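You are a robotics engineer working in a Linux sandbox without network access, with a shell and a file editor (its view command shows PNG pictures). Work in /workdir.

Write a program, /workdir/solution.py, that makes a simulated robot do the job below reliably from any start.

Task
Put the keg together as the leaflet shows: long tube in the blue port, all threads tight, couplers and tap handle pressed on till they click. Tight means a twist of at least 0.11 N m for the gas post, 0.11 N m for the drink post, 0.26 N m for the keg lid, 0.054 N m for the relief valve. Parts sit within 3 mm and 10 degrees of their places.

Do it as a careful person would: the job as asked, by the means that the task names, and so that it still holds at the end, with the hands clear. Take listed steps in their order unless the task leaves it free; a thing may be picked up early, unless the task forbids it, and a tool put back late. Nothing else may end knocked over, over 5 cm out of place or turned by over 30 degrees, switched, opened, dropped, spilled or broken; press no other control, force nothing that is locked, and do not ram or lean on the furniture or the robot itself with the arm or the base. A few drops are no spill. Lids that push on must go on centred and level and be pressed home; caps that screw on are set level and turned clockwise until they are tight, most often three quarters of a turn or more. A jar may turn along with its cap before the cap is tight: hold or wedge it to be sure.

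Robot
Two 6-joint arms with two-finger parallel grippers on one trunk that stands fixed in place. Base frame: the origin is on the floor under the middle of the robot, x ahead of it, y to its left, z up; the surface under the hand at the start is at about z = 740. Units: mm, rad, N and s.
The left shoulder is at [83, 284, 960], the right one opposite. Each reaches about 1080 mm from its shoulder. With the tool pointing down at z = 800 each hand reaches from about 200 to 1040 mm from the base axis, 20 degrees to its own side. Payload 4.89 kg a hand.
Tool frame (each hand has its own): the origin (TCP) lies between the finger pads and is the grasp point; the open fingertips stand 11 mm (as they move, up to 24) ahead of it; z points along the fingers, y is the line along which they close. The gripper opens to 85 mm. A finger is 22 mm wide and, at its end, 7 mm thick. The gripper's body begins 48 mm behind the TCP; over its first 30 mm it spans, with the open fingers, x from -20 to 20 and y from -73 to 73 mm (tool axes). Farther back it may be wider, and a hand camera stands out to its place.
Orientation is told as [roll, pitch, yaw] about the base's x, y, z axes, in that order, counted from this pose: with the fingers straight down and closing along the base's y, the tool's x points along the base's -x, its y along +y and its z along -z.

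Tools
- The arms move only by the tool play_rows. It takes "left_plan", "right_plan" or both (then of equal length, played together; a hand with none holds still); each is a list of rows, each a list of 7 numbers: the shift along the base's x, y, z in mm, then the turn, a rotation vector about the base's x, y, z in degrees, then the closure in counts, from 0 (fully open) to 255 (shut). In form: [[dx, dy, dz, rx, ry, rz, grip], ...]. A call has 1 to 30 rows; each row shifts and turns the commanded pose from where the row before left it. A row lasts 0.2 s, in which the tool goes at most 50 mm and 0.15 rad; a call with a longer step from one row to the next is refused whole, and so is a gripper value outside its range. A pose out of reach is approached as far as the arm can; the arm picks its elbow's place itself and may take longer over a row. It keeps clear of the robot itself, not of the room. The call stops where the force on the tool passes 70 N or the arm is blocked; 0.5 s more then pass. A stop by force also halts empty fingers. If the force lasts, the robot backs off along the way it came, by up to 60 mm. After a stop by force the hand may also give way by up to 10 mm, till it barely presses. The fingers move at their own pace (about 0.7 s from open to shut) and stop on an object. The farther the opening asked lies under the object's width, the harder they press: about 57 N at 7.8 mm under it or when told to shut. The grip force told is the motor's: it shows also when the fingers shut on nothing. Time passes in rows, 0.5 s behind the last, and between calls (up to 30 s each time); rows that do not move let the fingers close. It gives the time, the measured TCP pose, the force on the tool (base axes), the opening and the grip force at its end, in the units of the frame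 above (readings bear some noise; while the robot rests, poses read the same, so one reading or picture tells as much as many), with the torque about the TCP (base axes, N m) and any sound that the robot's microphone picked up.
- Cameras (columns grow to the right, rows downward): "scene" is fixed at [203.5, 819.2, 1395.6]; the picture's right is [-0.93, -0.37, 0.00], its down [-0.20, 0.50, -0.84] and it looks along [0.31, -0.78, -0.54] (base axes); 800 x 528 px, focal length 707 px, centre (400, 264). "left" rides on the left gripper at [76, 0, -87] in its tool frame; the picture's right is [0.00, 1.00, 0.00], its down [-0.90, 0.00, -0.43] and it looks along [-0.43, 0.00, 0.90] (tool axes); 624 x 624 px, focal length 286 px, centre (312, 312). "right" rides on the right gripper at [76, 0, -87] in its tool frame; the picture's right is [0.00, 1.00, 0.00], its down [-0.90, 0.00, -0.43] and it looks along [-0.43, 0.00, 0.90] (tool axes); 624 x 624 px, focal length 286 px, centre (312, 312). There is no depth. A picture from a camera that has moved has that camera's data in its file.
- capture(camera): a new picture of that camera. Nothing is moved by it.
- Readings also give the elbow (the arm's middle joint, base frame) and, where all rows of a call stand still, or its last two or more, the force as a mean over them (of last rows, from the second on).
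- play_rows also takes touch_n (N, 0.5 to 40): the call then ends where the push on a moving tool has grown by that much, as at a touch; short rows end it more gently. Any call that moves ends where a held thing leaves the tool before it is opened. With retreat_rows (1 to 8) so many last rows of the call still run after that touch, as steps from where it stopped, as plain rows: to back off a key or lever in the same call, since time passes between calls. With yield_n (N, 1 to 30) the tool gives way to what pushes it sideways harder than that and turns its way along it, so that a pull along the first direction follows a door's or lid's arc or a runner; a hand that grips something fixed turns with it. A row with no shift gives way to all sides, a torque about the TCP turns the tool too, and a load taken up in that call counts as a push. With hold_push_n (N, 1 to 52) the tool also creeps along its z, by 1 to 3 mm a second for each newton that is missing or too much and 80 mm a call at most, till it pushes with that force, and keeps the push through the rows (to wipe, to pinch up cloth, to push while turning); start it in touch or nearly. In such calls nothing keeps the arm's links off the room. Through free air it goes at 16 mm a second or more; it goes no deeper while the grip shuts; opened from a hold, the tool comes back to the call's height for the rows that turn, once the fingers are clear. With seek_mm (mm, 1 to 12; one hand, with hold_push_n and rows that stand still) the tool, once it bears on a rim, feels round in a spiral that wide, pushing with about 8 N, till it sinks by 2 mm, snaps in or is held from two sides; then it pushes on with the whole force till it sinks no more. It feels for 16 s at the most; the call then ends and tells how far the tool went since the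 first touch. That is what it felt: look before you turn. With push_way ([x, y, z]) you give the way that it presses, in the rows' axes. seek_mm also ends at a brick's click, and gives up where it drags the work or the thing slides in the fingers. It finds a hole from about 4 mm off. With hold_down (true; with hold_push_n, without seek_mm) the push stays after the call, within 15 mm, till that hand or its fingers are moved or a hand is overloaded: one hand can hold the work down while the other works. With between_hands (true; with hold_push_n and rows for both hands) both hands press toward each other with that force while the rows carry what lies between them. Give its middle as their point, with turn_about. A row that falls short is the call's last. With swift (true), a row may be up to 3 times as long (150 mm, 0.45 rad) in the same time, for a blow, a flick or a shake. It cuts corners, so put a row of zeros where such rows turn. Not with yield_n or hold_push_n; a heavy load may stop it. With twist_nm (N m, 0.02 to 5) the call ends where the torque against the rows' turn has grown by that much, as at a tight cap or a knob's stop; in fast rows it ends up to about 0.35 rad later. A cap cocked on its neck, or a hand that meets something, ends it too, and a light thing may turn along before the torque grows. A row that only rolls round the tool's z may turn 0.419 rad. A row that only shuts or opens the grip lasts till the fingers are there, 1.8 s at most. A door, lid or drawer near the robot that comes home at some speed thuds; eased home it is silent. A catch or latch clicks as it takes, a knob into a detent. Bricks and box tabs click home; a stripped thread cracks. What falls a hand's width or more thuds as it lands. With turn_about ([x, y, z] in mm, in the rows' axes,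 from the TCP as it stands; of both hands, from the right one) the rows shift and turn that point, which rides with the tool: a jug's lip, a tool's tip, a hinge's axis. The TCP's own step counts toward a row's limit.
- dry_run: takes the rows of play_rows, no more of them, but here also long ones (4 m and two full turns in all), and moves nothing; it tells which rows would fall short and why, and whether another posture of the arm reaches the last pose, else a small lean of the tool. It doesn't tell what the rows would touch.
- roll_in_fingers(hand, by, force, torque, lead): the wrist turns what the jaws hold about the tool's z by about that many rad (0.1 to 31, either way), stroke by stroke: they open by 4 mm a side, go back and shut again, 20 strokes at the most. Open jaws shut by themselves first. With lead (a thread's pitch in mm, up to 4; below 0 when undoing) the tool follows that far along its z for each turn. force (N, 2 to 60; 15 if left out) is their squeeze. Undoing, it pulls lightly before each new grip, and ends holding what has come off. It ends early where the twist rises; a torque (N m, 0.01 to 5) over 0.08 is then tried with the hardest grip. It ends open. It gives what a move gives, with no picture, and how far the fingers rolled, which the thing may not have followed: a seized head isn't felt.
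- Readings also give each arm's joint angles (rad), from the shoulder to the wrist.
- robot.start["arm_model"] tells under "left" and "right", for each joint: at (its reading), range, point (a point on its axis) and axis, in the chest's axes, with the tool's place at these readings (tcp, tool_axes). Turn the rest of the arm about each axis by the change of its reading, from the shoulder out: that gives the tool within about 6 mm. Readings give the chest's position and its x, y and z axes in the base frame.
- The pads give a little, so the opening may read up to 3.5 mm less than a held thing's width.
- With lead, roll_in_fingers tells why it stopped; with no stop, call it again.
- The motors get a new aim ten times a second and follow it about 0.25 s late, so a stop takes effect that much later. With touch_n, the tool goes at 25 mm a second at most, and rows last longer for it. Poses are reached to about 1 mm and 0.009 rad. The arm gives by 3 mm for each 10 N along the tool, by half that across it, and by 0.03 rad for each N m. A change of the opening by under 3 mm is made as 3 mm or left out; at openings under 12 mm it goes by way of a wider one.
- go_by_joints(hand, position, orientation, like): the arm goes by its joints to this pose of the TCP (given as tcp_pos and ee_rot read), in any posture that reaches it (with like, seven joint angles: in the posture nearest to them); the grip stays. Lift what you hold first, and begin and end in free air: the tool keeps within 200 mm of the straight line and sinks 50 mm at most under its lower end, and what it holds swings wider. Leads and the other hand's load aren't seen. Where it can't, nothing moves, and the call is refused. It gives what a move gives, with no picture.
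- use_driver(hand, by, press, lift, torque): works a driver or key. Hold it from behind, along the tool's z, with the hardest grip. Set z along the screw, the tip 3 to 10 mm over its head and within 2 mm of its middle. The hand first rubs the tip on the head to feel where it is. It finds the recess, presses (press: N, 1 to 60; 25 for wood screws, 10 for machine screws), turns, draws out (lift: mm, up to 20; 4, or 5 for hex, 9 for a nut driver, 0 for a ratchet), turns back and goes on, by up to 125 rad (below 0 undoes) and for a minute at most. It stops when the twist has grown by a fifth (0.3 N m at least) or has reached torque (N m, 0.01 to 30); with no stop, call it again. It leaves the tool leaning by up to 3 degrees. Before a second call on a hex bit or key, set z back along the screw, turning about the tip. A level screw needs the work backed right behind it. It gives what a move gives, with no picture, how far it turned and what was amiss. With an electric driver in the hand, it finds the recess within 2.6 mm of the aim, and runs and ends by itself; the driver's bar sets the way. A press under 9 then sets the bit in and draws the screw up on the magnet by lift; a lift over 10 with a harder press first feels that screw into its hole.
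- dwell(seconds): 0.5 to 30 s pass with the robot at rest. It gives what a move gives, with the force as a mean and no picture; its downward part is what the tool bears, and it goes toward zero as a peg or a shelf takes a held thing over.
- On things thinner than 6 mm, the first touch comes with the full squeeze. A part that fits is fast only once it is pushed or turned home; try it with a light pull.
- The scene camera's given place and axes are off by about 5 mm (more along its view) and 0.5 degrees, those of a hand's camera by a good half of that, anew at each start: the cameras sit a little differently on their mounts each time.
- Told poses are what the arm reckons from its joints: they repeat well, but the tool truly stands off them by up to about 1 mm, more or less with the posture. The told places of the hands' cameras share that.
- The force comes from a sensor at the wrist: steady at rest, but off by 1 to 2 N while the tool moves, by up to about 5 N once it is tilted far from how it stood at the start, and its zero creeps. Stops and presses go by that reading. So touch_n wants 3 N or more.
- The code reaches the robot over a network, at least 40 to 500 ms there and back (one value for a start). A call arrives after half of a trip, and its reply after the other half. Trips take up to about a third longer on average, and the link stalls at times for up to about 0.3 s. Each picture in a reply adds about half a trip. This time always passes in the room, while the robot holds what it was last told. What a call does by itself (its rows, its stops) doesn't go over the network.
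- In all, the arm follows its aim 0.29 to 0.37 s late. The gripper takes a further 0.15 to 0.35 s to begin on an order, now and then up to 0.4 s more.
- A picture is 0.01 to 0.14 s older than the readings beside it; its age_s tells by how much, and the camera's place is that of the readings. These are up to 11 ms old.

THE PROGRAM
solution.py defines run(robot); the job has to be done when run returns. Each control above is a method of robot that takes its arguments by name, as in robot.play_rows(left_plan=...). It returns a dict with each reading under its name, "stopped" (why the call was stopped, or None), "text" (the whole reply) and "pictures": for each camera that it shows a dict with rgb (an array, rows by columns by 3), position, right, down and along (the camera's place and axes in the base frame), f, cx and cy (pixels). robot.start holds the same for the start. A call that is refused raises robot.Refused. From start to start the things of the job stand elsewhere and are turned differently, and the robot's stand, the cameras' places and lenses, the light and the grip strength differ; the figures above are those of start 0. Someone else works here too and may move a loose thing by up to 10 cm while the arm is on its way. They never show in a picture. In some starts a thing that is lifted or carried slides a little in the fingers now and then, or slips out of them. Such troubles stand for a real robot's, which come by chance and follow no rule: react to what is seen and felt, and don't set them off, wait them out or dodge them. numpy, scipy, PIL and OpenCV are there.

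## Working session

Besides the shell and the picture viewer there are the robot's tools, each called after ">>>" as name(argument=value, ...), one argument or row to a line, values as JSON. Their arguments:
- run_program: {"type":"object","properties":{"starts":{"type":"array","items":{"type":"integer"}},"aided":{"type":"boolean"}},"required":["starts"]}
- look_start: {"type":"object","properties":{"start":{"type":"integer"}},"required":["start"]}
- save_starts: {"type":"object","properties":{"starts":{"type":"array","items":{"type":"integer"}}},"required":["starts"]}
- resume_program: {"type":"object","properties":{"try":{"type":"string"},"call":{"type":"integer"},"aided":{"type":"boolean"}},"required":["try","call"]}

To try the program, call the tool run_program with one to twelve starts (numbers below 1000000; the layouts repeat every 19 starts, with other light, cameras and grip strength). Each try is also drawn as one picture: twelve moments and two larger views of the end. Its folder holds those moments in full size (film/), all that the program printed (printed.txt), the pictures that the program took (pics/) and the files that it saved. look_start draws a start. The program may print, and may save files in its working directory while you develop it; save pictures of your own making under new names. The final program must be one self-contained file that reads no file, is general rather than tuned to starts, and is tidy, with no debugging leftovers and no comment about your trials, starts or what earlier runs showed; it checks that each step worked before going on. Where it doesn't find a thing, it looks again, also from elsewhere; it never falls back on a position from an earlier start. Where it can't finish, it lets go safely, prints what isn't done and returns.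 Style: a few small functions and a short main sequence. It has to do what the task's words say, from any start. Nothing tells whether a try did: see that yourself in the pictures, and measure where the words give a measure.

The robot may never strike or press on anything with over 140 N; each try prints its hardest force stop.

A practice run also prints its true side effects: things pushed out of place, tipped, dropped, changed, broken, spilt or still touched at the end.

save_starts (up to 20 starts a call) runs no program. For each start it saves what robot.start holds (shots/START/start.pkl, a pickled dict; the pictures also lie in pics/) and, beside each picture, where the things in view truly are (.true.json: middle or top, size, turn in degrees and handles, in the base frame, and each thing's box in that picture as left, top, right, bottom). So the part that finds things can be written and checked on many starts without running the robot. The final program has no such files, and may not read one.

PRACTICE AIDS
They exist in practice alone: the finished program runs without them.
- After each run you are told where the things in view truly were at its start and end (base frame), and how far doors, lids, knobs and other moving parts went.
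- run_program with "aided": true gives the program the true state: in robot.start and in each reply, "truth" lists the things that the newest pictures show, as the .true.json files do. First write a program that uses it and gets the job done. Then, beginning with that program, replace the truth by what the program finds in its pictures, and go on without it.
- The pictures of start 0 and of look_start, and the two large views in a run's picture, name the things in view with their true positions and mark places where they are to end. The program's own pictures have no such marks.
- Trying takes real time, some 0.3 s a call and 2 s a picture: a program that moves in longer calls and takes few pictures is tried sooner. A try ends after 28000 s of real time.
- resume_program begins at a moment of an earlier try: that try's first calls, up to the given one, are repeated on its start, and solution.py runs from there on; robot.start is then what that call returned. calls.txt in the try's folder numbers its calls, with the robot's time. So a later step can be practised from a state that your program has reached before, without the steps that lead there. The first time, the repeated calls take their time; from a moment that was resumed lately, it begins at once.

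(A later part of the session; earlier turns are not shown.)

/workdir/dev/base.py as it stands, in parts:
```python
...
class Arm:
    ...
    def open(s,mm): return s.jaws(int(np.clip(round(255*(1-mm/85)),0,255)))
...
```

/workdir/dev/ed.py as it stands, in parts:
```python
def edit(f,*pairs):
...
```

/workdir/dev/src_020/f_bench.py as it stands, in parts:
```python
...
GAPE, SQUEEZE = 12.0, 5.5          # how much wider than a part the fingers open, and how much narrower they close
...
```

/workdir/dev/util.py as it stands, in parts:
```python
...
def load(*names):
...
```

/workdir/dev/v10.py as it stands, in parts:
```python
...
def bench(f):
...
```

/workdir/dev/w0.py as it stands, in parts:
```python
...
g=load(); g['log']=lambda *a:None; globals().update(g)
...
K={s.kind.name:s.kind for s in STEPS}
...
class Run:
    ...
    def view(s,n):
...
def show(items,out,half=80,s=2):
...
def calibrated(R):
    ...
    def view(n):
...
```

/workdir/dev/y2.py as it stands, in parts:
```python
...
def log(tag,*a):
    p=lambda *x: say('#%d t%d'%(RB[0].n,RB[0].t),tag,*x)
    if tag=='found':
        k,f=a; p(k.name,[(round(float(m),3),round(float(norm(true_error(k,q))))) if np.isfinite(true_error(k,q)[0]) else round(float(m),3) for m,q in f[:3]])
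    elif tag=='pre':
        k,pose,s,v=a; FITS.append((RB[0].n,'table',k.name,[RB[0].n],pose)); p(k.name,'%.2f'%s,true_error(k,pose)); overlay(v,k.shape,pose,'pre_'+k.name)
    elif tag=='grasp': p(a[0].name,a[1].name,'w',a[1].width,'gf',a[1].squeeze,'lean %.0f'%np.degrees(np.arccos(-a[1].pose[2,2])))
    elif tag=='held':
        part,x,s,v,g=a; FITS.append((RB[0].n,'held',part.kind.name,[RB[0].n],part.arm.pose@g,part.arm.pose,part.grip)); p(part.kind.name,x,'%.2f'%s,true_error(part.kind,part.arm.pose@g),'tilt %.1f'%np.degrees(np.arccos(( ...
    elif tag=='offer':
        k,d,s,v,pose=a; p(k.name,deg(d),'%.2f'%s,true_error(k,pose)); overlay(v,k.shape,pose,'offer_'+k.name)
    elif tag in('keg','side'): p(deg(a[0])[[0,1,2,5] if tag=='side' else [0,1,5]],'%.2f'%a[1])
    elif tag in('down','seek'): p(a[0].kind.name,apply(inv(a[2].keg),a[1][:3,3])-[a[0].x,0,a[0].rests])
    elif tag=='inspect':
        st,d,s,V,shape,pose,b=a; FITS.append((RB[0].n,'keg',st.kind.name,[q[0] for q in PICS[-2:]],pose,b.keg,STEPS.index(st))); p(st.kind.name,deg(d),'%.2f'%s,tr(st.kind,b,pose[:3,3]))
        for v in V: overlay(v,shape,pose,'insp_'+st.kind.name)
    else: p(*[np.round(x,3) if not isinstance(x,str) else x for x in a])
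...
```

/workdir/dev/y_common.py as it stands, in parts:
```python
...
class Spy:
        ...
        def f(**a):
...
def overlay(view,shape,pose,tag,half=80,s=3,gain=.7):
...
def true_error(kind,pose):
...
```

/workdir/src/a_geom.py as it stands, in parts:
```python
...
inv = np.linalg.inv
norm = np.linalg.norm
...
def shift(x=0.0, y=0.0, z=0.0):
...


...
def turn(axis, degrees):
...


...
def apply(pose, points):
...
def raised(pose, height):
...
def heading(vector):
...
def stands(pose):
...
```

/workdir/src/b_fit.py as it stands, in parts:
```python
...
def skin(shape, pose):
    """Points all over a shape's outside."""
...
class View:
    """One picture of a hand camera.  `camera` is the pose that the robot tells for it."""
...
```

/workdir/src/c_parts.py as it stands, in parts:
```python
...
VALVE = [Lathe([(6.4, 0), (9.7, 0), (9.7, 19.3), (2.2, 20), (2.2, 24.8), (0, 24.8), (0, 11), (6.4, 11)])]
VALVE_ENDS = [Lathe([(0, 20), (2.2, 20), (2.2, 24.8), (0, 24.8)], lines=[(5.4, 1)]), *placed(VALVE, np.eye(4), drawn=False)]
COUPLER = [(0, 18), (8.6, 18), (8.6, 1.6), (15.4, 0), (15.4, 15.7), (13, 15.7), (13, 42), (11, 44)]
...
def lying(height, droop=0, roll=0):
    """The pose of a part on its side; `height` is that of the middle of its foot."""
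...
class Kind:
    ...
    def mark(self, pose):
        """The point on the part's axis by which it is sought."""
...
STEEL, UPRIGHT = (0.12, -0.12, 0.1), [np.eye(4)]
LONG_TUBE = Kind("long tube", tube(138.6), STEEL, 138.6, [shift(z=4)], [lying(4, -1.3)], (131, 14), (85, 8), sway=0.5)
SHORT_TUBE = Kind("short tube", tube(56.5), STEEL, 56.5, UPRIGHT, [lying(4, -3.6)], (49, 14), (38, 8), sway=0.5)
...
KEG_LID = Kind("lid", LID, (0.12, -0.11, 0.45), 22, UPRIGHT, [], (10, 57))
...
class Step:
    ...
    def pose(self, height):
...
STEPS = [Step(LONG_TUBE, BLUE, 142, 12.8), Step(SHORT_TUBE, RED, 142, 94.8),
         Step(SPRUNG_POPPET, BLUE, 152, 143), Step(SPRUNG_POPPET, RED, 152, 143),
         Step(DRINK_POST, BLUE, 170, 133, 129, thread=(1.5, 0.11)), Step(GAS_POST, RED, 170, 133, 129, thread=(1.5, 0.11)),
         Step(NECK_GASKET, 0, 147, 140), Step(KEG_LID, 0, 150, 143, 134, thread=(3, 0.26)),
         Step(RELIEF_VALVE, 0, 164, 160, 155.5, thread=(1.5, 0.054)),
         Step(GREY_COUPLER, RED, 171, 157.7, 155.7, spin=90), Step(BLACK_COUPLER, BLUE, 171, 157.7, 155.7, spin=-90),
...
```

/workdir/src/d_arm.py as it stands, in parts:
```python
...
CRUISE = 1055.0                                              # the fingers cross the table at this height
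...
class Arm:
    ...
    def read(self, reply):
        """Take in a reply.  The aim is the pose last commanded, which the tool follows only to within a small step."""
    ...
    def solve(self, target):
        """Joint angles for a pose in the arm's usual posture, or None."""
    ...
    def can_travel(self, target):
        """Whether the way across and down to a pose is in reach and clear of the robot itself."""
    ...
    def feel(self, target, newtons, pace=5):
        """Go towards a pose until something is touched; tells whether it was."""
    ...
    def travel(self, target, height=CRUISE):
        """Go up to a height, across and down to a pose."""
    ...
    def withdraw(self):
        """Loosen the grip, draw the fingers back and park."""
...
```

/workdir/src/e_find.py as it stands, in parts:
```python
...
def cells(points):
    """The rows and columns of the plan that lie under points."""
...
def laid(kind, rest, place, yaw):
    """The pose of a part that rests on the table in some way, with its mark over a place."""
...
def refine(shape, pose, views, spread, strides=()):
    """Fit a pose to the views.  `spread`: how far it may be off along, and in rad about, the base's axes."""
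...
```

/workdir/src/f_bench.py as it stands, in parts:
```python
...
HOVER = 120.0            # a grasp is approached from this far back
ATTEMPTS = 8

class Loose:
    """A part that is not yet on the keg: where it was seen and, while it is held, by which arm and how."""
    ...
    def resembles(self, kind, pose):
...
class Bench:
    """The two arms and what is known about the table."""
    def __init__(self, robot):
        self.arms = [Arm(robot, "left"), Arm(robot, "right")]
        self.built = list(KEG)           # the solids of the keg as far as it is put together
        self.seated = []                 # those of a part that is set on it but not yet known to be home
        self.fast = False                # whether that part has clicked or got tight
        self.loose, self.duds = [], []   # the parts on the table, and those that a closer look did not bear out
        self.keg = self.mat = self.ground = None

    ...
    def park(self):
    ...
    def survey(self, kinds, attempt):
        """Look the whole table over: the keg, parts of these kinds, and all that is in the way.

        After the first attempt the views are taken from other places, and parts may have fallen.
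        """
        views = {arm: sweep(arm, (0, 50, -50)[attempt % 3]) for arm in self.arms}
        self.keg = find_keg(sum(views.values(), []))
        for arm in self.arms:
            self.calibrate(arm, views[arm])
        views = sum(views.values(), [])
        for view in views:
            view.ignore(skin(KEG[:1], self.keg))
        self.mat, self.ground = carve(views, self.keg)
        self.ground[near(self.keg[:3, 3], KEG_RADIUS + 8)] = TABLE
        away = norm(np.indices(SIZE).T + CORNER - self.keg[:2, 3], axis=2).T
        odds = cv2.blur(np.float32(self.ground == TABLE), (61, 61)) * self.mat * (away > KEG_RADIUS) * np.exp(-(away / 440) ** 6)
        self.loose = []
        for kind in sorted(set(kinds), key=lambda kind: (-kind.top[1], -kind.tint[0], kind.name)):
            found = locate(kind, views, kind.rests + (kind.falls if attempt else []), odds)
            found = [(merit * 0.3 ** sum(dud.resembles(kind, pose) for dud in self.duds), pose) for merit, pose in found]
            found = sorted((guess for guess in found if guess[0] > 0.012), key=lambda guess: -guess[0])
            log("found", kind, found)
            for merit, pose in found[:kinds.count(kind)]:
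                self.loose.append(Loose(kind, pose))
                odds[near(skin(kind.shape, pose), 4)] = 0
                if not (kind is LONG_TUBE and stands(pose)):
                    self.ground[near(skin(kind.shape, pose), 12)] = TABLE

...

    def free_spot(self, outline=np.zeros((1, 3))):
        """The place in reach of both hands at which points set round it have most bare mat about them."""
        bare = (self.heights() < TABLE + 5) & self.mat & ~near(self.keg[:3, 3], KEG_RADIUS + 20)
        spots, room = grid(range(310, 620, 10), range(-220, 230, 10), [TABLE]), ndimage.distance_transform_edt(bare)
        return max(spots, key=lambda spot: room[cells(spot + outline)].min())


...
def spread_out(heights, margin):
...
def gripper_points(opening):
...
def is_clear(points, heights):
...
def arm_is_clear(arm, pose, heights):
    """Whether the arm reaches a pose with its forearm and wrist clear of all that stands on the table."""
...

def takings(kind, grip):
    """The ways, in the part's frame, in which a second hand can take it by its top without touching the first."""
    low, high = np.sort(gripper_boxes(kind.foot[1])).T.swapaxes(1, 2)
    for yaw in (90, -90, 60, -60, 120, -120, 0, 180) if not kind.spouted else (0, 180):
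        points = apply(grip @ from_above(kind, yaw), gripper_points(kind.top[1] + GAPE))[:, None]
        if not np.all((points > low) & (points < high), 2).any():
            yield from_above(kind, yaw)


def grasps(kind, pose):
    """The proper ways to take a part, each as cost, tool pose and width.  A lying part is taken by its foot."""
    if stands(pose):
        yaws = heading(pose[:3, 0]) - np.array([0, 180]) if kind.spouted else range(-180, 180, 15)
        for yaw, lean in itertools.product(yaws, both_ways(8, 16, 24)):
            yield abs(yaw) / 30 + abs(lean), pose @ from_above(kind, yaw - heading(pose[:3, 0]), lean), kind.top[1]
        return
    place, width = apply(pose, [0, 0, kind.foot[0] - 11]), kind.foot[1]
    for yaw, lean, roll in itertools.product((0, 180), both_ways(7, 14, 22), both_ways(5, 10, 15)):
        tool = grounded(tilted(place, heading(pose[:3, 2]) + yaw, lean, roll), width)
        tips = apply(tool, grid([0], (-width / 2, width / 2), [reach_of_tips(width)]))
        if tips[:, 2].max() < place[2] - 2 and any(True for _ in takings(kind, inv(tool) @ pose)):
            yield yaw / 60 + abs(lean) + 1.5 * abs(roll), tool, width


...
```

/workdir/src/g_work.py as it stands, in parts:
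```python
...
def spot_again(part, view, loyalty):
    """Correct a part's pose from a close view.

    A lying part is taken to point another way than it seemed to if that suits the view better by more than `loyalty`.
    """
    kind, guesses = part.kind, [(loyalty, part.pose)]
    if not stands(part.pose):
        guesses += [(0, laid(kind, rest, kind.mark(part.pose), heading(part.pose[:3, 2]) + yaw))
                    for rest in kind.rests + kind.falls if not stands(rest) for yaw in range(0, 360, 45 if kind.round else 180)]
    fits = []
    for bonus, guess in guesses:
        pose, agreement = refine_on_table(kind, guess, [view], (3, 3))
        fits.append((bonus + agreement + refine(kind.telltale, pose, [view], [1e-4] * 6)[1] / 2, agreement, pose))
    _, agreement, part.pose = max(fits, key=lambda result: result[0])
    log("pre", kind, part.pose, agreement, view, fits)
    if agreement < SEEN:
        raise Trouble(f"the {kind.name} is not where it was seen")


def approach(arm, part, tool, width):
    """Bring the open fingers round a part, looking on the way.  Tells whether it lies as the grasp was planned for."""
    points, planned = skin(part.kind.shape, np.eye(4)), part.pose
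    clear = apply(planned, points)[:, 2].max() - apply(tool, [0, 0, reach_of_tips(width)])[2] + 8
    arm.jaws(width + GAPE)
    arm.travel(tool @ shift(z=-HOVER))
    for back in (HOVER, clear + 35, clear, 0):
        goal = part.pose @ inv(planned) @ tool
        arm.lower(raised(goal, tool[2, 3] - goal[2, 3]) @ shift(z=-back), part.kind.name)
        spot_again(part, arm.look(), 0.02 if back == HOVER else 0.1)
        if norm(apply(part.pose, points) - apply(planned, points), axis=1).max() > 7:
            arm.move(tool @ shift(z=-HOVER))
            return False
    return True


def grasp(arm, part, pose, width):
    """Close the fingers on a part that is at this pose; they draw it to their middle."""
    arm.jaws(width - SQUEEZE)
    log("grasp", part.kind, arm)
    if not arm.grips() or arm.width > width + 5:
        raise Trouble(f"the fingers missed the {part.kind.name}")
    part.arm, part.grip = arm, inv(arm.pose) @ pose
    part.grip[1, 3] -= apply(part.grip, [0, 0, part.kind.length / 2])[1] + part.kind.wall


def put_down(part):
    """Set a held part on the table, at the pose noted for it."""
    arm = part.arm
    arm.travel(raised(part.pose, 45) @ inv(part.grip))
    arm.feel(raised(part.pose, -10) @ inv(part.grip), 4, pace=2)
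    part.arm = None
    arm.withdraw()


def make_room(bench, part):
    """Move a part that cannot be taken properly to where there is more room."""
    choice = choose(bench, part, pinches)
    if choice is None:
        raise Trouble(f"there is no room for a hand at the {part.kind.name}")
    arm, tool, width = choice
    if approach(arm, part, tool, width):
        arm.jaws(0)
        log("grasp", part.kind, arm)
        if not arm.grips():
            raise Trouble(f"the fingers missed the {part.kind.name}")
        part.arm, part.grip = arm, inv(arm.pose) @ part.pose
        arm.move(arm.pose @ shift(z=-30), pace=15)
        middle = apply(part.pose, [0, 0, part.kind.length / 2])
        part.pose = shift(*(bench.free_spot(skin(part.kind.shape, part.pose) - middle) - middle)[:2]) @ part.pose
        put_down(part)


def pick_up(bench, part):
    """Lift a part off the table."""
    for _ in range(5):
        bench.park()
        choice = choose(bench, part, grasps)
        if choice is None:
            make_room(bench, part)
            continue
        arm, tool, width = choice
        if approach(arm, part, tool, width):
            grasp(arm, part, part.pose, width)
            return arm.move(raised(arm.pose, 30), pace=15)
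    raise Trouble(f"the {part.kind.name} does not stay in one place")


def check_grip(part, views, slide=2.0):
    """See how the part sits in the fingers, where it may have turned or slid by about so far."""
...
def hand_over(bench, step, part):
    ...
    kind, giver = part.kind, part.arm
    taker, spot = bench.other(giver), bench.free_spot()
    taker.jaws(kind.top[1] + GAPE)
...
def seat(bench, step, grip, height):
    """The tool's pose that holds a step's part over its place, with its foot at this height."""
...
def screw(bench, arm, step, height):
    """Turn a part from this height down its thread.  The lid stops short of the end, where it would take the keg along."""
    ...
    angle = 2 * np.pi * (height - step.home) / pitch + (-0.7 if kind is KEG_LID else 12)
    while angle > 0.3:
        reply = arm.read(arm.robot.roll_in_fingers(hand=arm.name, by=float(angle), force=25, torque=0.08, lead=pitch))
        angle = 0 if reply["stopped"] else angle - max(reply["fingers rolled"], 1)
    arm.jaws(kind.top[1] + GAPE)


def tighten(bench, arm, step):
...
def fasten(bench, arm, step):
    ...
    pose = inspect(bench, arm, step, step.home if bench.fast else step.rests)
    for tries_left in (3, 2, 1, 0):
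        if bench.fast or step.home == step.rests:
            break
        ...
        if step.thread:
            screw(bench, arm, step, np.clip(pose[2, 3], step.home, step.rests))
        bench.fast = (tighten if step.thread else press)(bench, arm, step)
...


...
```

```bash
cd /workdir; grep 'handle\|poppet' /tmp/a[01].txt | cut -d: -f2; cat > /tmp/t.py <<'E'
from w0 import *
res={}
def lg(tag,kind,pose,a,view,fits): res['f']=fits
g['log']=lg; items=[]
for run,n in (('026_start55',632),('026_start55',663),('028_start12',1946),('021_start0',680),('026_start5',1325),('028_start14',607),('028_start12',856),('028_start15',519)):
    R=calibrated(Run(run)); f=[f for f in R.F if f[0]==n and f[1]=='table'][0]; v=R.view(n); kind=K[f[2]]; part=Loose(kind,f[4])
    try: spot_again(part,v,0)
    except Trouble: pass
    fits=sorted(res['f'],key=lambda r:-r[0]); best=fits[0]
    other=[r for r in fits if r[2][:3,2]@best[2][:3,2]<.8][0]
    print(run,n,np.array([best[1],2*(best[0]-best[1]),other[1],2*(other[0]-other[1])]))
    items+=[(v,kind.shape,best[2]),(v,kind.shape,other[2])]
show(items,'/workdir/view/m.jpg',half=42,s=4)
E
dev/py /tmp/t.py
```

```text
tap handle 021_start0 976 d242 agree 0.54 margin 0.38 turned 0 0.4s
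tap handle 025_start41 942 d244 agree 0.51 margin 0.33 turned 0 0.4s
tap handle 026_start39 1231 d247 agree 0.59 margin 0.41 turned 0 0.4s
tap handle 026_start5 901 d229 agree 0.51 margin 0.28 turned 0 0.4s
tap handle 026_start5 1082 d231 agree 0.23 margin 0.08 turned 0 0.4s
tap handle 026_start5 1210 d228 agree 0.27 margin 0.07 turned 0 0.4s
tap handle 026_start5 1325 d228 agree 0.26 margin 0.04 turned 3 0.4s
tap handle 026_start5 1465 d228 agree 0.22 margin 0.07 turned 0 0.4s
tap handle 026_start5 1589 d227 agree 0.26 margin 0.05 turned 0 0.4s
tap handle 026_start5 1715 d227 agree 0.27 margin 0.06 turned 0 0.4s
tap handle 026_start5 1851 d229 agree 0.25 margin 0.12 turned 0 0.4s
poppet 028_start12 397 d238 agree 0.44 margin 0.08 turned 0 0.4s
poppet 028_start14 399 d243 agree 0.30 margin 0.05 turned 0 0.3s
poppet 028_start14 607 d244 agree 0.18 margin 0.03 turned 1 0.3s
tap handle 021_start6 1113 d241 agree 0.51 margin 0.37 turned 0 0.4s
tap handle 025_start40 1020 d244 agree 0.56 margin 0.39 turned 0 0.5s
tap handle 026_start4 1076 d245 agree 0.54 margin 0.38 turned 0 0.4s
tap handle 026_start55 1069 d256 agree 0.51 margin 0.26 turned 0 0.4s
poppet 028_start13 408 d234 agree 0.37 margin 0.02 turned 0 0.4s
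poppet 028_start13 435 d239 agree 0.38 margin 0.07 turned 2 0.4s
poppet 028_start15 807 d248 agree 0.47 margin 0.12 turned 0 0.4s
026_start55 632 [0.38 0.26 0.37 0.23]
026_start55 663 [0.39 0.21 0.36 0.22]
028_start12 1946 [0.37 0.26 0.35 0.23]
021_start0 680 [0.52 0.27 0.49 0.24]
026_start5 1325 [0.26 0.26 0.23 0.23]
028_start14 607 [0.18 0.18 0.16 0.16]
028_start12 856 [0.27 0.27 0.27 0.27]
028_start15 519 [0.34 0.34 0.33 0.34]
```

View /workdir/view/m.jpg

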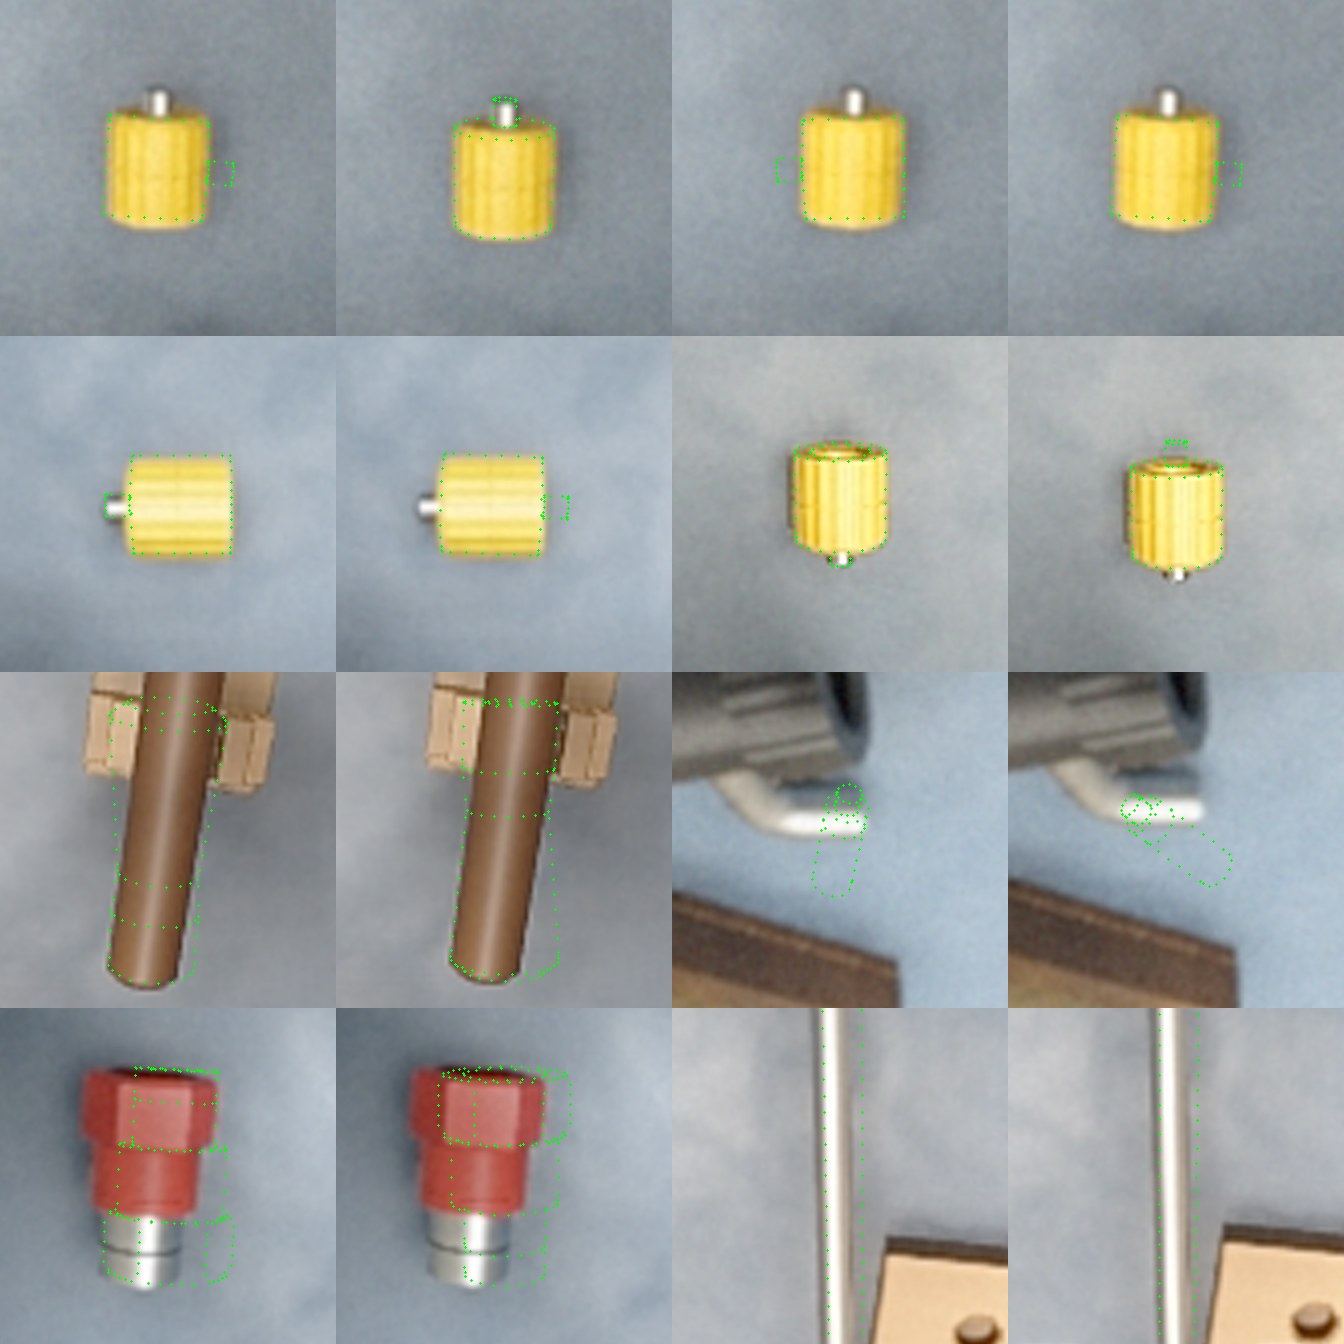

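```bash
cd /workdir; cat > /tmp/e.py <<'E'
from ed import edit
edit('c_parts.py','[(0, 20), (2.2, 20), (2.2, 24.8), (0, 24.8)], lines','[(0, 15), (2.2, 15), (2.2, 24.8), (0, 24.8)], lines')
edit('g_work.py','[1e-4] * 6)[1] / 2, agreement','[1e-4] * 6)[1], agreement','0.02 if back == HOVER else 0.1','0.03 if back == HOVER else 0.15')
E
dev/py /tmp/e.py; cat > /tmp/t.py <<'E'
from w0 import *
res={}
def lg(tag,kind,pose,a,view,fits): res['f']=fits
g['log']=lg
D=pickle.load(open('/tmp/valves.pkl','rb')); kind=K['relief valve']
for run,n,d,p in D:
        if stands(p): continue
        v=View.__new__(View); v.__dict__=d; dist=norm(v.camera[:3,3]-kind.mark(p))
        part=Loose(kind,p); t=time.time()
        try: spot_again(part,v,0)
        except Trouble: pass
        fits=res['f']; best=max(fits,key=lambda r:r[0])
        other=[r[0] for r in fits if r[2][:3,2]@best[2][:3,2]<.8]
        m=best[0]-max(other); tu=np.degrees(np.arccos(np.clip(best[2][:3,2]@p[:3,2],-1,1)))
        if m<.12 or tu>20: print(run,n,'d%d'%dist,'agree %.2f'%best[1],'margin %.2f'%m,'turned %d'%tu,flush=True)
E
dev/py /tmp/t.py
```

```text
021_start0 680 d246 agree 0.52 margin 0.02 turned 0
025_start40 575 d245 agree 0.50 margin 0.05 turned 2
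025_start40 592 d151 agree 0.18 margin 0.05 turned 32
025_start40 715 d243 agree 0.46 margin 0.29 turned 177
025_start40 740 d173 agree 0.45 margin 0.09 turned 179
025_start40 742 d142 agree 0.41 margin 0.10 turned 1
026_start4 783 d231 agree 0.42 margin 0.10 turned 2
026_start4 787 d142 agree 0.22 margin 0.01 turned 45
026_start4 789 d119 agree 0.32 margin 0.00 turned 179
026_start55 615 d237 agree 0.50 margin 0.07 turned 0
026_start55 632 d229 agree 0.37 margin 0.05 turned 0
026_start55 634 d173 agree 0.39 margin 0.11 turned 1
026_start55 636 d140 agree 0.35 margin 0.02 turned 2
026_start55 638 d117 agree 0.33 margin 0.03 turned 87
026_start55 650 d238 agree 0.49 margin 0.11 turned 0
026_start55 663 d228 agree 0.36 margin 0.03 turned 0
026_start55 667 d140 agree 0.34 margin 0.02 turned 178
026_start55 669 d116 agree 0.35 margin 0.01 turned 179
028_start12 1708 d235 agree 0.38 margin 0.16 turned 92
028_start12 1710 d174 agree 0.21 margin 0.08 turned 90
028_start12 1946 d231 agree 0.37 margin 0.26 turned 89
028_start12 1948 d172 agree 0.41 margin 0.08 turned 90
028_start12 1950 d139 agree 0.45 margin 0.16 turned 90
028_start12 1952 d119 agree 0.37 margin 0.16 turned 91
028_start15 1528 d242 agree 0.49 margin 0.26 turned 86
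028_start15 1676 d243 agree 0.52 margin 0.06 turned 95
028_start15 1678 d184 agree 0.51 margin 0.14 turned 97
028_start15 2045 d243 agree 0.47 margin 0.25 turned 95
```

```bash
cd /workdir; cat > /tmp/t.py <<'E'
from w0 import *
R=Run('028_start12')
class Rb: start=R.S
b=Bench(Rb); b.keg=[f for f in R.F if f[1]=='keg'][0][5]
f=[f for f in R.F if f[0]==974][0]; pose,tool,grip=f[4:7]; kind=K['gas post']; step=STEPS[5]
print(grip)
W=list(takings(kind,grip)); print(len(W))
L=b.arms[0]
for w in W: print(heading(w[:3,0]),L.solve(pose@w),L.solve(seat(b,step,inv(w),step.rests)))
print(L.limits)
for g_,t_ in ((1,0),(0,1)):
  giver,taker=b.arms[g_],b.arms[t_]
  for x in range(310,620,60):
    row=''
    for y in range(-220,230,40):
        offer=shift(x,y,CRUISE)@turn(Z,90*taker.side)@turn(Y,45); offer=offer@turn(Z,-heading(inv(grip)[:3,2]))
        row+=' %d%d'%(giver.solve(offer@inv(grip)) is not None,sum(taker.solve(offer@w) is not None for w in W))
    print(x,row)
E
dev/py /tmp/t.py; grep -h 'choice\| grasp ' runs/028_start12/log.txt | grep -i 'gas post'
```

```text
[[-0.33 -0.02 -0.94  2.03]
 [ 0.    1.   -0.02  0.37]
 [ 0.95 -0.01 -0.33 18.43]
 [ 0.    0.    0.    1.  ]]
2
-90.00000000000001 [-0.24  0.12  1.73  1.61  0.79  2.84] [0.43 0.22 1.95 2.17 1.57 0.43]
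90.00000000000001 [-0.24  0.12  1.73  1.61  0.79 -0.31] [0.43 0.22 1.95 2.17 1.57 0.43]
[[-2.97  2.97]
 [-1.66  1.95]
 [ 0.03  2.86]
 [-1.15  4.76]
 [-2.97  2.97]
 [-3.05  3.05]]
310  12 12 12 12 12 12 12 12 11 12 12 12
370  12 12 12 12 12 12 12 11 11 12 12 12
430  12 12 12 12 12 12 12 11 11 12 12 12
490  12 12 12 12 12 12 12 11 11 12 12 12
550  12 12 12 12 12 12 12 11 11 12 12 12
610  12 12 12 12 12 12 12 11 11 11 12 12
310  12 12 12 11 12 12 12 12 12 12 12 12
370  12 12 12 11 11 12 12 12 12 12 12 12
430  12 12 12 11 11 12 12 12 12 12 12 12
490  12 12 12 11 11 12 12 12 12 12 12 12
550  12 12 12 11 11 12 12 12 12 12 12 12
610  12 12 12 11 11 12 12 12 12 12 12 12
#690 t1260 choice gas post grasps left 18.0 27 [-0.  0.]
#704 t1284 grasp gas post left w 26.3 gf 21.7 lean 0
#822 t1475 choice gas post pinches right 77.0 46.406 [-0. 10.]
#837 t1528 grasp gas post right w 45.7 gf 53.2 lean 10
#851 t1555 choice gas post grasps right 21.5 27 [13.95  5.  ]
#953 t1729 choice gas post grasps right 22.0 27 [22.  0.]
#969 t1784 grasp gas post right w 26.6 gf 23.6 lean 22
#1096 t1995 choice gas post grasps right 14.0 27 [14.  0.]
#1112 t2047 grasp gas post right w 26.6 gf 21.1 lean 14
#1131 t2074 grasp gas post left w 22.0 gf 26.4 lean 45
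```

```bash
cd /workdir; cat > /tmp/t.py <<'E'
from w0 import *
R=calibrated(Run('028_start15'))
f=[f for f in R.F if f[0]==260][0]; pose,tool,grip=f[4:7]; kind=K['long tube']
ns=[p[0] for p in R.P if 258<p[0]<272]; print(ns)
V=[R.view(n) for n in ns]
class A: pose=tool; width=7.3; grips=lambda s:True
res={}
g['log']=lambda tag,part,x,a,v,gr:print(x,'%.2f'%a)
items=[]
for views,slide in ((V[:1],2),(V[:1],4),(V[1:],2),(V[1:],4),(V,4)):
    part=Loose(kind,pose); part.arm=A(); part.grip=inv(tool)@pose
    try: check_grip(part,views,slide)
    except Trouble: pass
    p=tool@part.grip
    q,a=refine(kind.shape,p,V[1:],[1.5,1.5,1.5,.02,.02,.02],(2.5,2.5,2.5)); print('  tilt',np.degrees(np.arccos(p[2,2])),np.degrees(np.arccos(q[2,2])),a)
    items+=[(V[0],kind.shape,q),(V[1],kind.shape,q),(V[2],kind.shape,q)] if views is V or slide==2 and len(views)==1 else []
show(items,'/workdir/view/m.jpg',half=160,s=1)
E
dev/py /tmp/t.py
```

```text
[260, 267, 269]
[-0.21  0.23  0.88 -0.82  0.    0.  ] 0.38
  tilt 43.64779013527494 43.063833281995485 0.3249704892579047
[-0.26  0.3   1.84 -1.89  0.    0.  ] 0.39
  tilt 42.573807450090165 42.82883394447331 0.32017194225709233
[ 3.07 -0.51 -2.95 -0.34 -0.    0.  ] 0.32
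  tilt 44.122994716910874 44.13813547946264 0.3299982329512963
[ 2.99 -0.4  -1.16 -1.43  0.    0.  ] 0.33
  tilt 43.03812084168468 42.845566175515344 0.34459369267696627
[-0.01  0.07 -0.83 -0.09 -0.    0.  ] 0.26
  tilt 44.46480194149237 43.05971562875768 0.3231330419204185
```

View /workdir/view/m.jpg

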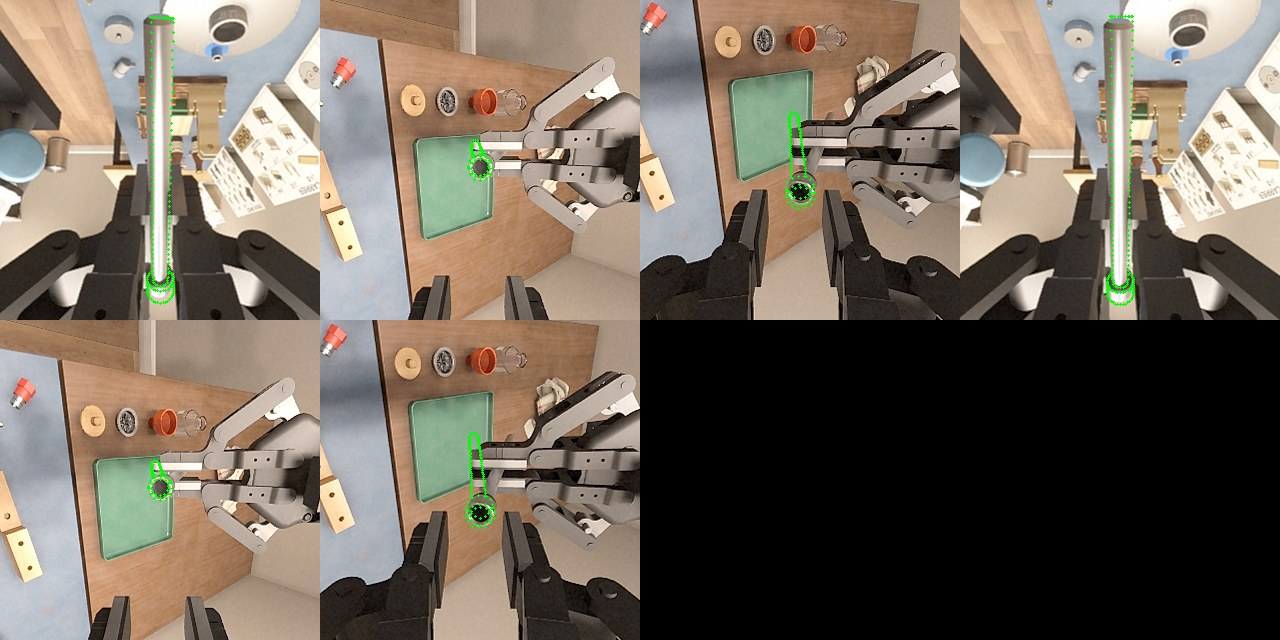

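```bash
cd /workdir; cp -r src dev/src_028; cat > /tmp/e.py <<'E'
from ed import edit
edit('c_parts.py','[shift(z=4)], [lying(4, -1.3)], (131, 14), (85, 8), sway=0.5)','[shift(z=4)], [lying(4, -1.3), lying(36, 12), lying(4, -14)],\n                 (131, 14), (85, 8), sway=0.5)')
edit('f_bench.py',
'ATTEMPTS = 8','ATTEMPTS = 12',
'# the parts on the table, and those that a closer look did not bear out','# the parts on the table, and those that could not be picked up',
'''            found = [(merit * 0.3 ** sum(dud.resembles(kind, pose) for dud in self.duds), pose) for merit, pose in found]
            found = sorted((guess for guess in found if guess[0] > 0.012), key=lambda guess: -guess[0])
''','''            found = sorted(((merit * 0.4 ** sum(dud.resembles(kind, pose) for dud in self.duds), pose)
                            for merit, pose in found if merit > 0.012), key=lambda guess: -guess[0])
''',
'''    def free_spot(self, outline=np.zeros((1, 3))):
        """The place in reach of both hands at which points set round it have most bare mat about them."""''',
'''    def free_spots(self, outline=np.zeros((1, 3))):
        """Places in reach of both hands, first those at which points set round them have most bare mat about them."""''',
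'''        return max(spots, key=lambda spot: room[cells(spot + outline)].min())''',
'''        return sorted(spots, key=lambda spot: norm(spot[:2] - [460, 0]) / 10 - room[cells(spot + outline)].min())''',
'''def takings(kind, grip):
    """The ways, in the part's frame, in which a second hand can take it by its top without touching the first."""''',
'''def takings(kind, grip, margin=-0.5):
    """The ways, in the part's frame, in which a second hand can take it by its top without touching the first."""''',
'(points > low) & (points < high)','(points > low - margin) & (points < high + margin)',
'takings(kind, inv(tool) @ pose))','takings(kind, inv(tool) @ pose, 1.5))')
edit('g_work.py',
'0.03 if back == HOVER','0.01 if back == HOVER','arm.width > width + 5','arm.width > width + 3',
'''def put_down(part):
    """Set a held part on the table, at the pose noted for it."""
    arm = part.arm
    arm.travel(raised(part.pose, 45) @ inv(part.grip))
    arm.feel(raised(part.pose, -10) @ inv(part.grip), 4, pace=2)
    part.arm = None
    arm.withdraw()
''','''def put_down(bench, part, elsewhere=False):
    """Set a held part on the table: at the pose noted for it, or else at the freest spot where its arm has room."""
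    arm, middle, heights = part.arm, part.kind.mark(part.pose), spread_out(bench.heights(but=part), 3)
    spots = bench.free_spots(skin(part.kind.shape, part.pose) - middle)
    for spot in spots if elsewhere else [middle, *spots]:
        pose = shift(*(spot - middle)[:2]) @ part.pose
        tool = raised(pose, 3) @ inv(part.grip)
        hand = apply(tool, gripper_points(round(arm.width + GAPE)))
        if is_clear(hand, heights) and arm_is_clear(arm, tool, heights) and arm.can_travel(tool):
            part.pose = pose
            break
    arm.travel(raised(part.pose, 45) @ inv(part.grip))
    arm.feel(raised(part.pose, -10) @ inv(part.grip), 4, pace=2)
    part.arm = None
    arm.withdraw()
''',
'''        middle = apply(part.pose, [0, 0, part.kind.length / 2])
        part.pose = shift(*(bench.free_spot(skin(part.kind.shape, part.pose) - middle) - middle)[:2]) @ part.pose
        put_down(part)
''','''        put_down(bench, part, elsewhere=True)
''',
'''    for _ in range(5):
        bench.park()
''','''    bench.duds.append(copy.copy(part))
    for _ in range(6):
        bench.park()
''',
'''            grasp(arm, part, part.pose, width)
            return arm''','''            grasp(arm, part, part.pose, width)
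            bench.duds.pop()
            return arm''',
'bench.free_spot()','bench.free_spots()[0]','        put_down(part)','        put_down(bench, part)',
'''    while angle > 0.3:
        reply = arm.read(arm.robot.roll_in_fingers(hand=arm.name, by=float(angle), force=25, torque=0.08, lead=pitch))
        angle = 0 if reply["stopped"] else angle - max(reply["fingers rolled"], 1)
''','''    while angle > 0.3:
        reply = arm.read(arm.robot.roll_in_fingers(hand=arm.name, by=float(angle), force=25, torque=0.08, lead=pitch))
        angle -= reply["fingers rolled"]
        if reply["fingers rolled"] < 0.1 or reply["stopped"] and kind is not KEG_LID:
            break
''',
'for tries_left in (3, 2, 1, 0):','for tries_left in (4, 3, 2, 1, 0):',
'screw(bench, arm, step, np.clip(pose[2, 3], step.home, step.rests))','screw(bench, arm, step, step.rests if pose[2, 3] > step.rests - 1.2 else max(pose[2, 3], step.home))')
edit('/workdir/dev/y2.py','k,pose,s,v=a; FITS','k,pose,s,v,fits=a; FITS',"p(k.name,'%.2f'%s,true_error(k,pose)); overlay(v,k.shape,pose,'pre_","p(k.name,'%.2f'%s,true_error(k,pose),'margin %.2f'%(max(r[0] for r in fits)-max([r[0] for r in fits if r[2][:3,2]@pose[:3,2]<.8],default=0))); overlay(v,k.shape,pose,'pre_")
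E
dev/py /tmp/e.py; dev/build.sh a-g dev/y_common.py dev/y2.py; cat > /tmp/t.py <<'E'
from w0 import *
# how many proper grasps are left with the wider hand-over margin
for name in ('drink post','relief valve','gas coupler','tap coupler','tap handle','poppet','short tube','long tube'):
    kind=K[name]
    for rest in kind.rests+kind.falls:
        if stands(rest): continue
        pose=laid(kind,rest,(450,0),0); G=list(grasps(kind,pose)); 
        print(name,len(G),sorted({(round(float(np.degrees(np.arcsin(t[0,2])))),int(t[0,0]<0)) for c,t,w in G if abs(t[1,2])<.01}))
E
dev/py /tmp/t.py; grep -h ' grasp ' runs/02[5-8]*/log.txt | awk '{k=$4" "$5; for(i=1;i<=NF;i++) if($i=="w") w=$(i+1); print k,w}' | sort | awk '{k=$1" "$2; if(!(k in lo)||$3<lo[k])lo[k]=$3; if($3>hi[k])hi[k]=$3} END{for(k in lo) print k,lo[k],hi[k]}' | sort
```

```text
1349 solution.py
drink post 31 [(-14, 0), (-7, 0), (-7, 1), (0, 0), (0, 1), (7, 0), (7, 1), (14, 0), (14, 1), (22, 0), (22, 1)]
relief valve 24 [(0, 0), (0, 1), (7, 0), (7, 1), (14, 0), (14, 1), (22, 0), (22, 1)]
gas coupler 58 [(-7, 0), (-7, 1), (0, 0), (0, 1), (7, 0), (7, 1), (14, 0), (14, 1), (22, 0), (22, 1)]
gas coupler 58 [(-7, 0), (-7, 1), (0, 0), (0, 1), (7, 0), (7, 1), (14, 0), (14, 1), (22, 0), (22, 1)]
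tap coupler 56 [(-7, 0), (-7, 1), (0, 0), (0, 1), (7, 0), (7, 1), (14, 0), (14, 1), (22, 0), (22, 1)]
tap coupler 56 [(-7, 0), (-7, 1), (0, 0), (0, 1), (7, 0), (7, 1), (14, 0), (14, 1), (22, 0), (22, 1)]
tap handle 26 [(-22, 0), (-22, 1), (-14, 0), (-14, 1), (-7, 0), (-7, 1), (0, 0), (0, 1), (7, 0), (7, 1), (14, 0), (14, 1), (22, 0), (22, 1)]
poppet 2 [(0, 0), (0, 1)]
short tube 10 [(-7, 0), (-7, 1), (0, 0), (0, 1), (7, 0), (7, 1)]
long tube 10 [(-7, 0), (-7, 1), (0, 0), (0, 1), (7, 0), (7, 1)]
long tube 98 [(-22, 0), (-22, 1), (-14, 0), (-14, 1), (-7, 0), (-7, 1), (0, 0), (0, 1), (7, 0), (7, 1), (14, 0), (14, 1), (22, 0), (22, 1)]
long tube 91 [(-22, 1), (-14, 0), (-14, 1), (-7, 0), (-7, 1), (0, 0), (0, 1), (7, 0), (7, 1), (14, 0), (14, 1), (22, 0), (22, 1)]
drink post 22.0 26.9
gas coupler 25.5 30.7
gas post 22.0 45.7
gasket left 10.8 11.5
gasket right 10.8 11.5
lid right 56.0 57.0
long tube 7.3 14.4
poppet left 4.8 26.9
poppet right 8.6 26.9
relief valve 19.5 25.5
short tube 13.6 14.4
tap coupler 25.6 30.1
tap handle 17.6 21.8
```

>>> run_program(
  starts=[24,66,67,68],
  aided=true,
)

```text
start 24: the program ran to its end; ended at 3873 s after 1966 calls; force stops 0; side effects: none; picture: runs/029_start24/film.png
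truly, at the start (base frame, mm): small keg middle [528.0, -95.0, 813.0], turned -94.0 degrees; short gas tube middle [319.0, 23.0, 769.0], turned 72.0 degrees; sprung poppet middle [623.0, 94.0, 753.0], turned -39.0 degrees; long dip tube middle [544.0, 82.0, 813.0], turned -102.0 degrees; sprung poppet middle [596.0, 132.0, 753.0], turned 167.0 degrees; neck gasket middle [420.0, -244.0, 745.0], turned -8.0 degrees; gas post middle [533.0, 189.0, 751.0], turned 113.0 degrees; gas coupler middle [334.0, -127.0, 753.0], turned -131.0 degrees; drink post middle [334.0, 69.0, 751.0], turned 152.0 degrees; tap coupler middle [651.0, -260.0, 750.0], turned 147.0 degrees; keg lid middle [458.0, -334.0, 755.0], turned -23.0 degrees; relief valve middle [610.0, -357.0, 750.0], turned -89.0 degrees; tap handle middle [351.0, -303.0, 750.0], turned -9.0 degrees; end panel middle [550.0, -436.0, 844.0], turned -90.0 degrees; end panel middle [550.0, -472.0, 844.0], turned -90.0 degrees; short divider middle [428.0, -436.0, 771.0], turned -90.0 degrees
truly, at the end (base frame, mm): small keg middle [529.0, -95.0, 813.0], turned -94.0 degrees; gas post middle [533.0, -33.0, 890.0], turned 97.0 degrees; gas coupler middle [540.0, -35.0, 918.0], turned -102.0 degrees; drink post middle [524.0, -157.0, 890.0], turned 37.0 degrees; tap coupler middle [507.0, -156.0, 924.0], turned -94.0 degrees; keg lid middle [529.0, -95.0, 889.0], turned -28.0 degrees; relief valve middle [529.0, -95.0, 908.0], turned -83.0 degrees; tap handle middle [524.0, -157.0, 967.0], turned -112.0 degrees; end panel middle [550.0, -472.0, 844.0], turned -90.0 degrees; end panel middle [550.0, -436.0, 844.0], turned -90.0 degrees; side slat middle [490.0, -544.0, 771.0], turned 0.0 degrees; small flask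 middle [380.0, 495.0, 781.0], turned -90.0 degrees; short divider middle [428.0, -472.0, 771.0], turned -90.0 degrees; side slat middle [490.0, -508.0, 771.0], turned 0.0 degrees; short divider middle [428.0, -436.0, 771.0], turned -90.0 degrees; grooved rack middle [490.0, -490.0, 751.0], turned -90.0 degrees
Trouble: the left arm was stopped: stopped in row 6 (left hand): the held thing left the tool; the commanded pose is now the measured one
Trouble: the gas post is not where it was seen
Trouble: the gas post is not where it was seen
Trouble: the gas post is not where it was seen
Trouble: the gas post is not where it was seen
Trouble: the gas post is not where it was seen
Trouble: the gas post is not where it was seen
Trouble: the right arm was stopped: stopped in row 25 (right hand): the held thing left the tool; the commanded pose is now the measured one
The keg is put together.

start 66: the program ran to its end; ended at 2171 s after 1141 calls; force stops 0; side effects: none; picture: runs/029_start66/film.png
truly, at the start (base frame, mm): small keg middle [455.0, -45.0, 813.0], turned -90.0 degrees; short gas tube middle [662.0, 93.0, 769.0], turned 23.0 degrees; sprung poppet middle [290.0, 142.0, 753.0], turned 39.0 degrees; long dip tube middle [514.0, 134.0, 813.0], turned -97.0 degrees; sprung poppet middle [343.0, 67.0, 753.0], turned -23.0 degrees; neck gasket middle [486.0, -277.0, 745.0], turned 74.0 degrees; gas post middle [328.0, 7.0, 751.0], turned -29.0 degrees; gas coupler middle [581.0, -334.0, 753.0], turned -164.0 degrees; drink post middle [270.0, 91.0, 751.0], turned 165.0 degrees; tap coupler middle [623.0, -63.0, 750.0], turned 60.0 degrees; keg lid middle [255.0, -313.0, 755.0], turned -104.0 degrees; relief valve middle [344.0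, -169.0, 750.0], turned 5.0 degrees; tap handle middle [409.0, -284.0, 750.0], turned 173.0 degrees; end panel middle [500.0, -386.0, 844.0], turned -90.0 degrees; end panel middle [500.0, -422.0, 844.0], turned -90.0 degrees; side slat middle [440.0, -458.0, 771.0], turned 0.0 degrees
truly, at the end (base frame, mm): small keg middle [455.0, -46.0, 813.0], turned -90.0 degrees; gas post middle [455.0, 16.0, 890.0], turned 154.0 degrees; gas coupler middle [462.0, 16.0, 918.0], turned -95.0 degrees; drink post middle [454.0, -108.0, 890.0], turned 96.0 degrees; tap coupler middle [437.0, -108.0, 924.0], turned -90.0 degrees; keg lid middle [455.0, -46.0, 889.0], turned -113.0 degrees; relief valve middle [455.0, -46.0, 908.0], turned -95.0 degrees; tap handle middle [454.0, -108.0, 967.0], turned -89.0 degrees; end panel middle [500.0, -422.0, 844.0], turned -90.0 degrees; side slat middle [440.0, -494.0, 771.0], turned 0.0 degrees; end panel middle [500.0, -386.0, 844.0], turned -90.0 degrees; side slat middle [440.0, -458.0, 771.0], turned 0.0 degrees; short divider middle [378.0, -422.0, 771.0], turned -90.0 degrees; carrier base middle [445.0, -655.0, 746.0], turned -90.0 degrees; carrying handle middle [326.0, -655.0, 761.0], turned 0.0 degrees; grooved rack middle [440.0, -440.0, 751.0], turned -90.0 degrees
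Trouble: the gas post is not where it was seen
The keg is put together.

start 67: the program ran to its end; ended at 2303 s after 1107 calls; force stops 0; side effects: none; picture: runs/029_start67/film.png
truly, at the start (base frame, mm): small keg middle [487.0, -36.0, 813.0], turned -90.0 degrees; short gas tube middle [428.0, -150.0, 769.0], turned -90.0 degrees; sprung poppet middle [330.0, 89.0, 753.0], turned 167.0 degrees; long dip tube middle [607.0, 116.0, 813.0], turned -97.0 degrees; sprung poppet middle [442.0, 178.0, 753.0], turned 36.0 degrees; neck gasket middle [662.0, -225.0, 745.0], turned 41.0 degrees; gas post middle [646.0, -43.0, 751.0], turned -128.0 degrees; gas coupler middle [539.0, -241.0, 753.0], turned -84.0 degrees; drink post middle [380.0, 155.0, 751.0], turned 89.0 degrees; tap coupler middle [453.0, -225.0, 750.0], turned 24.0 degrees; keg lid middle [344.0, -19.0, 755.0], turned -17.0 degrees; relief valve middle [648.0, -316.0, 750.0], turned 26.0 degrees; tap handle middle [497.0, -316.0, 750.0], turned 158.0 degrees; end panel middle [550.0, -386.0, 844.0], turned -90.0 degrees; end panel middle [550.0, -422.0, 844.0], turned -90.0 degrees; short divider middle [428.0, -386.0, 771.0], turned -90.0 degrees
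truly, at the end (base frame, mm): small keg middle [487.0, -36.0, 813.0], turned -90.0 degrees; gas post middle [487.0, 26.0, 890.0], turned -80.0 degrees; gas coupler middle [495.0, 25.0, 918.0], turned -100.0 degrees; drink post middle [486.0, -98.0, 890.0], turned 111.0 degrees; tap coupler middle [469.0, -97.0, 924.0], turned -91.0 degrees; keg lid middle [487.0, -36.0, 889.0], turned -22.0 degrees; relief valve middle [487.0, -36.0, 908.0], turned 103.0 degrees; tap handle middle [486.0, -98.0, 967.0], turned -94.0 degrees; small flask middle [380.0, 545.0, 781.0], turned -90.0 degrees; end panel middle [550.0, -422.0, 844.0], turned -90.0 degrees; side slat middle [490.0, -494.0, 771.0], turned 0.0 degrees; flask funnel middle [380.0, 460.0, 768.0], turned -90.0 degrees; side slat middle [490.0, -458.0, 771.0], turned 0.0 degrees; end panel middle [550.0, -386.0, 844.0], turned -90.0 degrees; short divider middle [428.0, -422.0, 771.0], turned -90.0 degrees; carrying handle middle [376.0, -655.0, 761.0], turned 0.0 degrees
The keg is put together.

start 68: the program ran to its end; ended at 2489 s after 1299 calls; force stops 0; side effects: none; picture: runs/029_start68/film.png
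truly, at the start (base frame, mm): small keg middle [443.0, 78.0, 813.0], turned -80.0 degrees; short gas tube middle [583.0, 48.0, 769.0], turned 48.0 degrees; sprung poppet middle [601.0, 211.0, 753.0], turned -167.0 degrees; long dip tube middle [473.0, 277.0, 813.0], turned -77.0 degrees; sprung poppet middle [590.0, -19.0, 753.0], turned 0.0 degrees; neck gasket middle [257.0, -67.0, 745.0], turned -121.0 degrees; gas post middle [544.0, 321.0, 751.0], turned -118.0 degrees; gas coupler middle [261.0, 22.0, 753.0], turned 169.0 degrees; drink post middle [406.0, 345.0, 751.0], turned 31.0 degrees; tap coupler middle [280.0, -166.0, 750.0], turned -92.0 degrees; keg lid middle [525.0, -94.0, 755.0], turned -36.0 degrees; relief valve middle [349.0, -126.0, 750.0], turned 161.0 degrees; tap handle middle [521.0, -176.0, 750.0], turned -142.0 degrees; end panel middle [450.0, -236.0, 844.0], turned -90.0 degrees; end panel middle [450.0, -272.0, 844.0], turned -90.0 degrees; keg leaflet middle [731.0, 134.0, 873.0], turned -93.0 degrees
truly, at the end (base frame, mm): small keg middle [443.0, 80.0, 813.0], turned -80.0 degrees; gas post middle [433.0, 141.0, 890.0], turned 101.0 degrees; gas coupler middle [440.0, 142.0, 918.0], turned -81.0 degrees; drink post middle [453.0, 18.0, 890.0], turned 93.0 degrees; tap coupler middle [436.0, 15.0, 924.0], turned -80.0 degrees; keg lid middle [443.0, 80.0, 889.0], turned -42.0 degrees; relief valve middle [443.0, 80.0, 908.0], turned -92.0 degrees; tap handle middle [453.0, 18.0, 967.0], turned 155.0 degrees; enamel tray middle [460.0, 555.0, 750.0], turned -90.0 degrees; carrier base middle [395.0, -505.0, 746.0], turned -90.0 degrees; carrying handle middle [276.0, -505.0, 761.0], turned 0.0 degrees; handle knob middle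 [500.0, -445.0, 750.0], turned -90.0 degrees; handle rest middle [275.0, -505.0, 749.0], turned -90.0 degrees; side slat middle [390.0, -344.0, 771.0], turned 0.0 degrees; end panel middle [450.0, -272.0, 844.0], turned -90.0 degrees; carrier leaflet middle [704.0, -465.0, 873.0], turned -90.0 degrees
Trouble: the tap handle is not where it was seen
Trouble: the fingers missed the tap handle
Trouble: the right arm was stopped: stopped in row 3 (right hand): the held thing left the tool; the commanded pose is now the measured one
The keg is put together.
```

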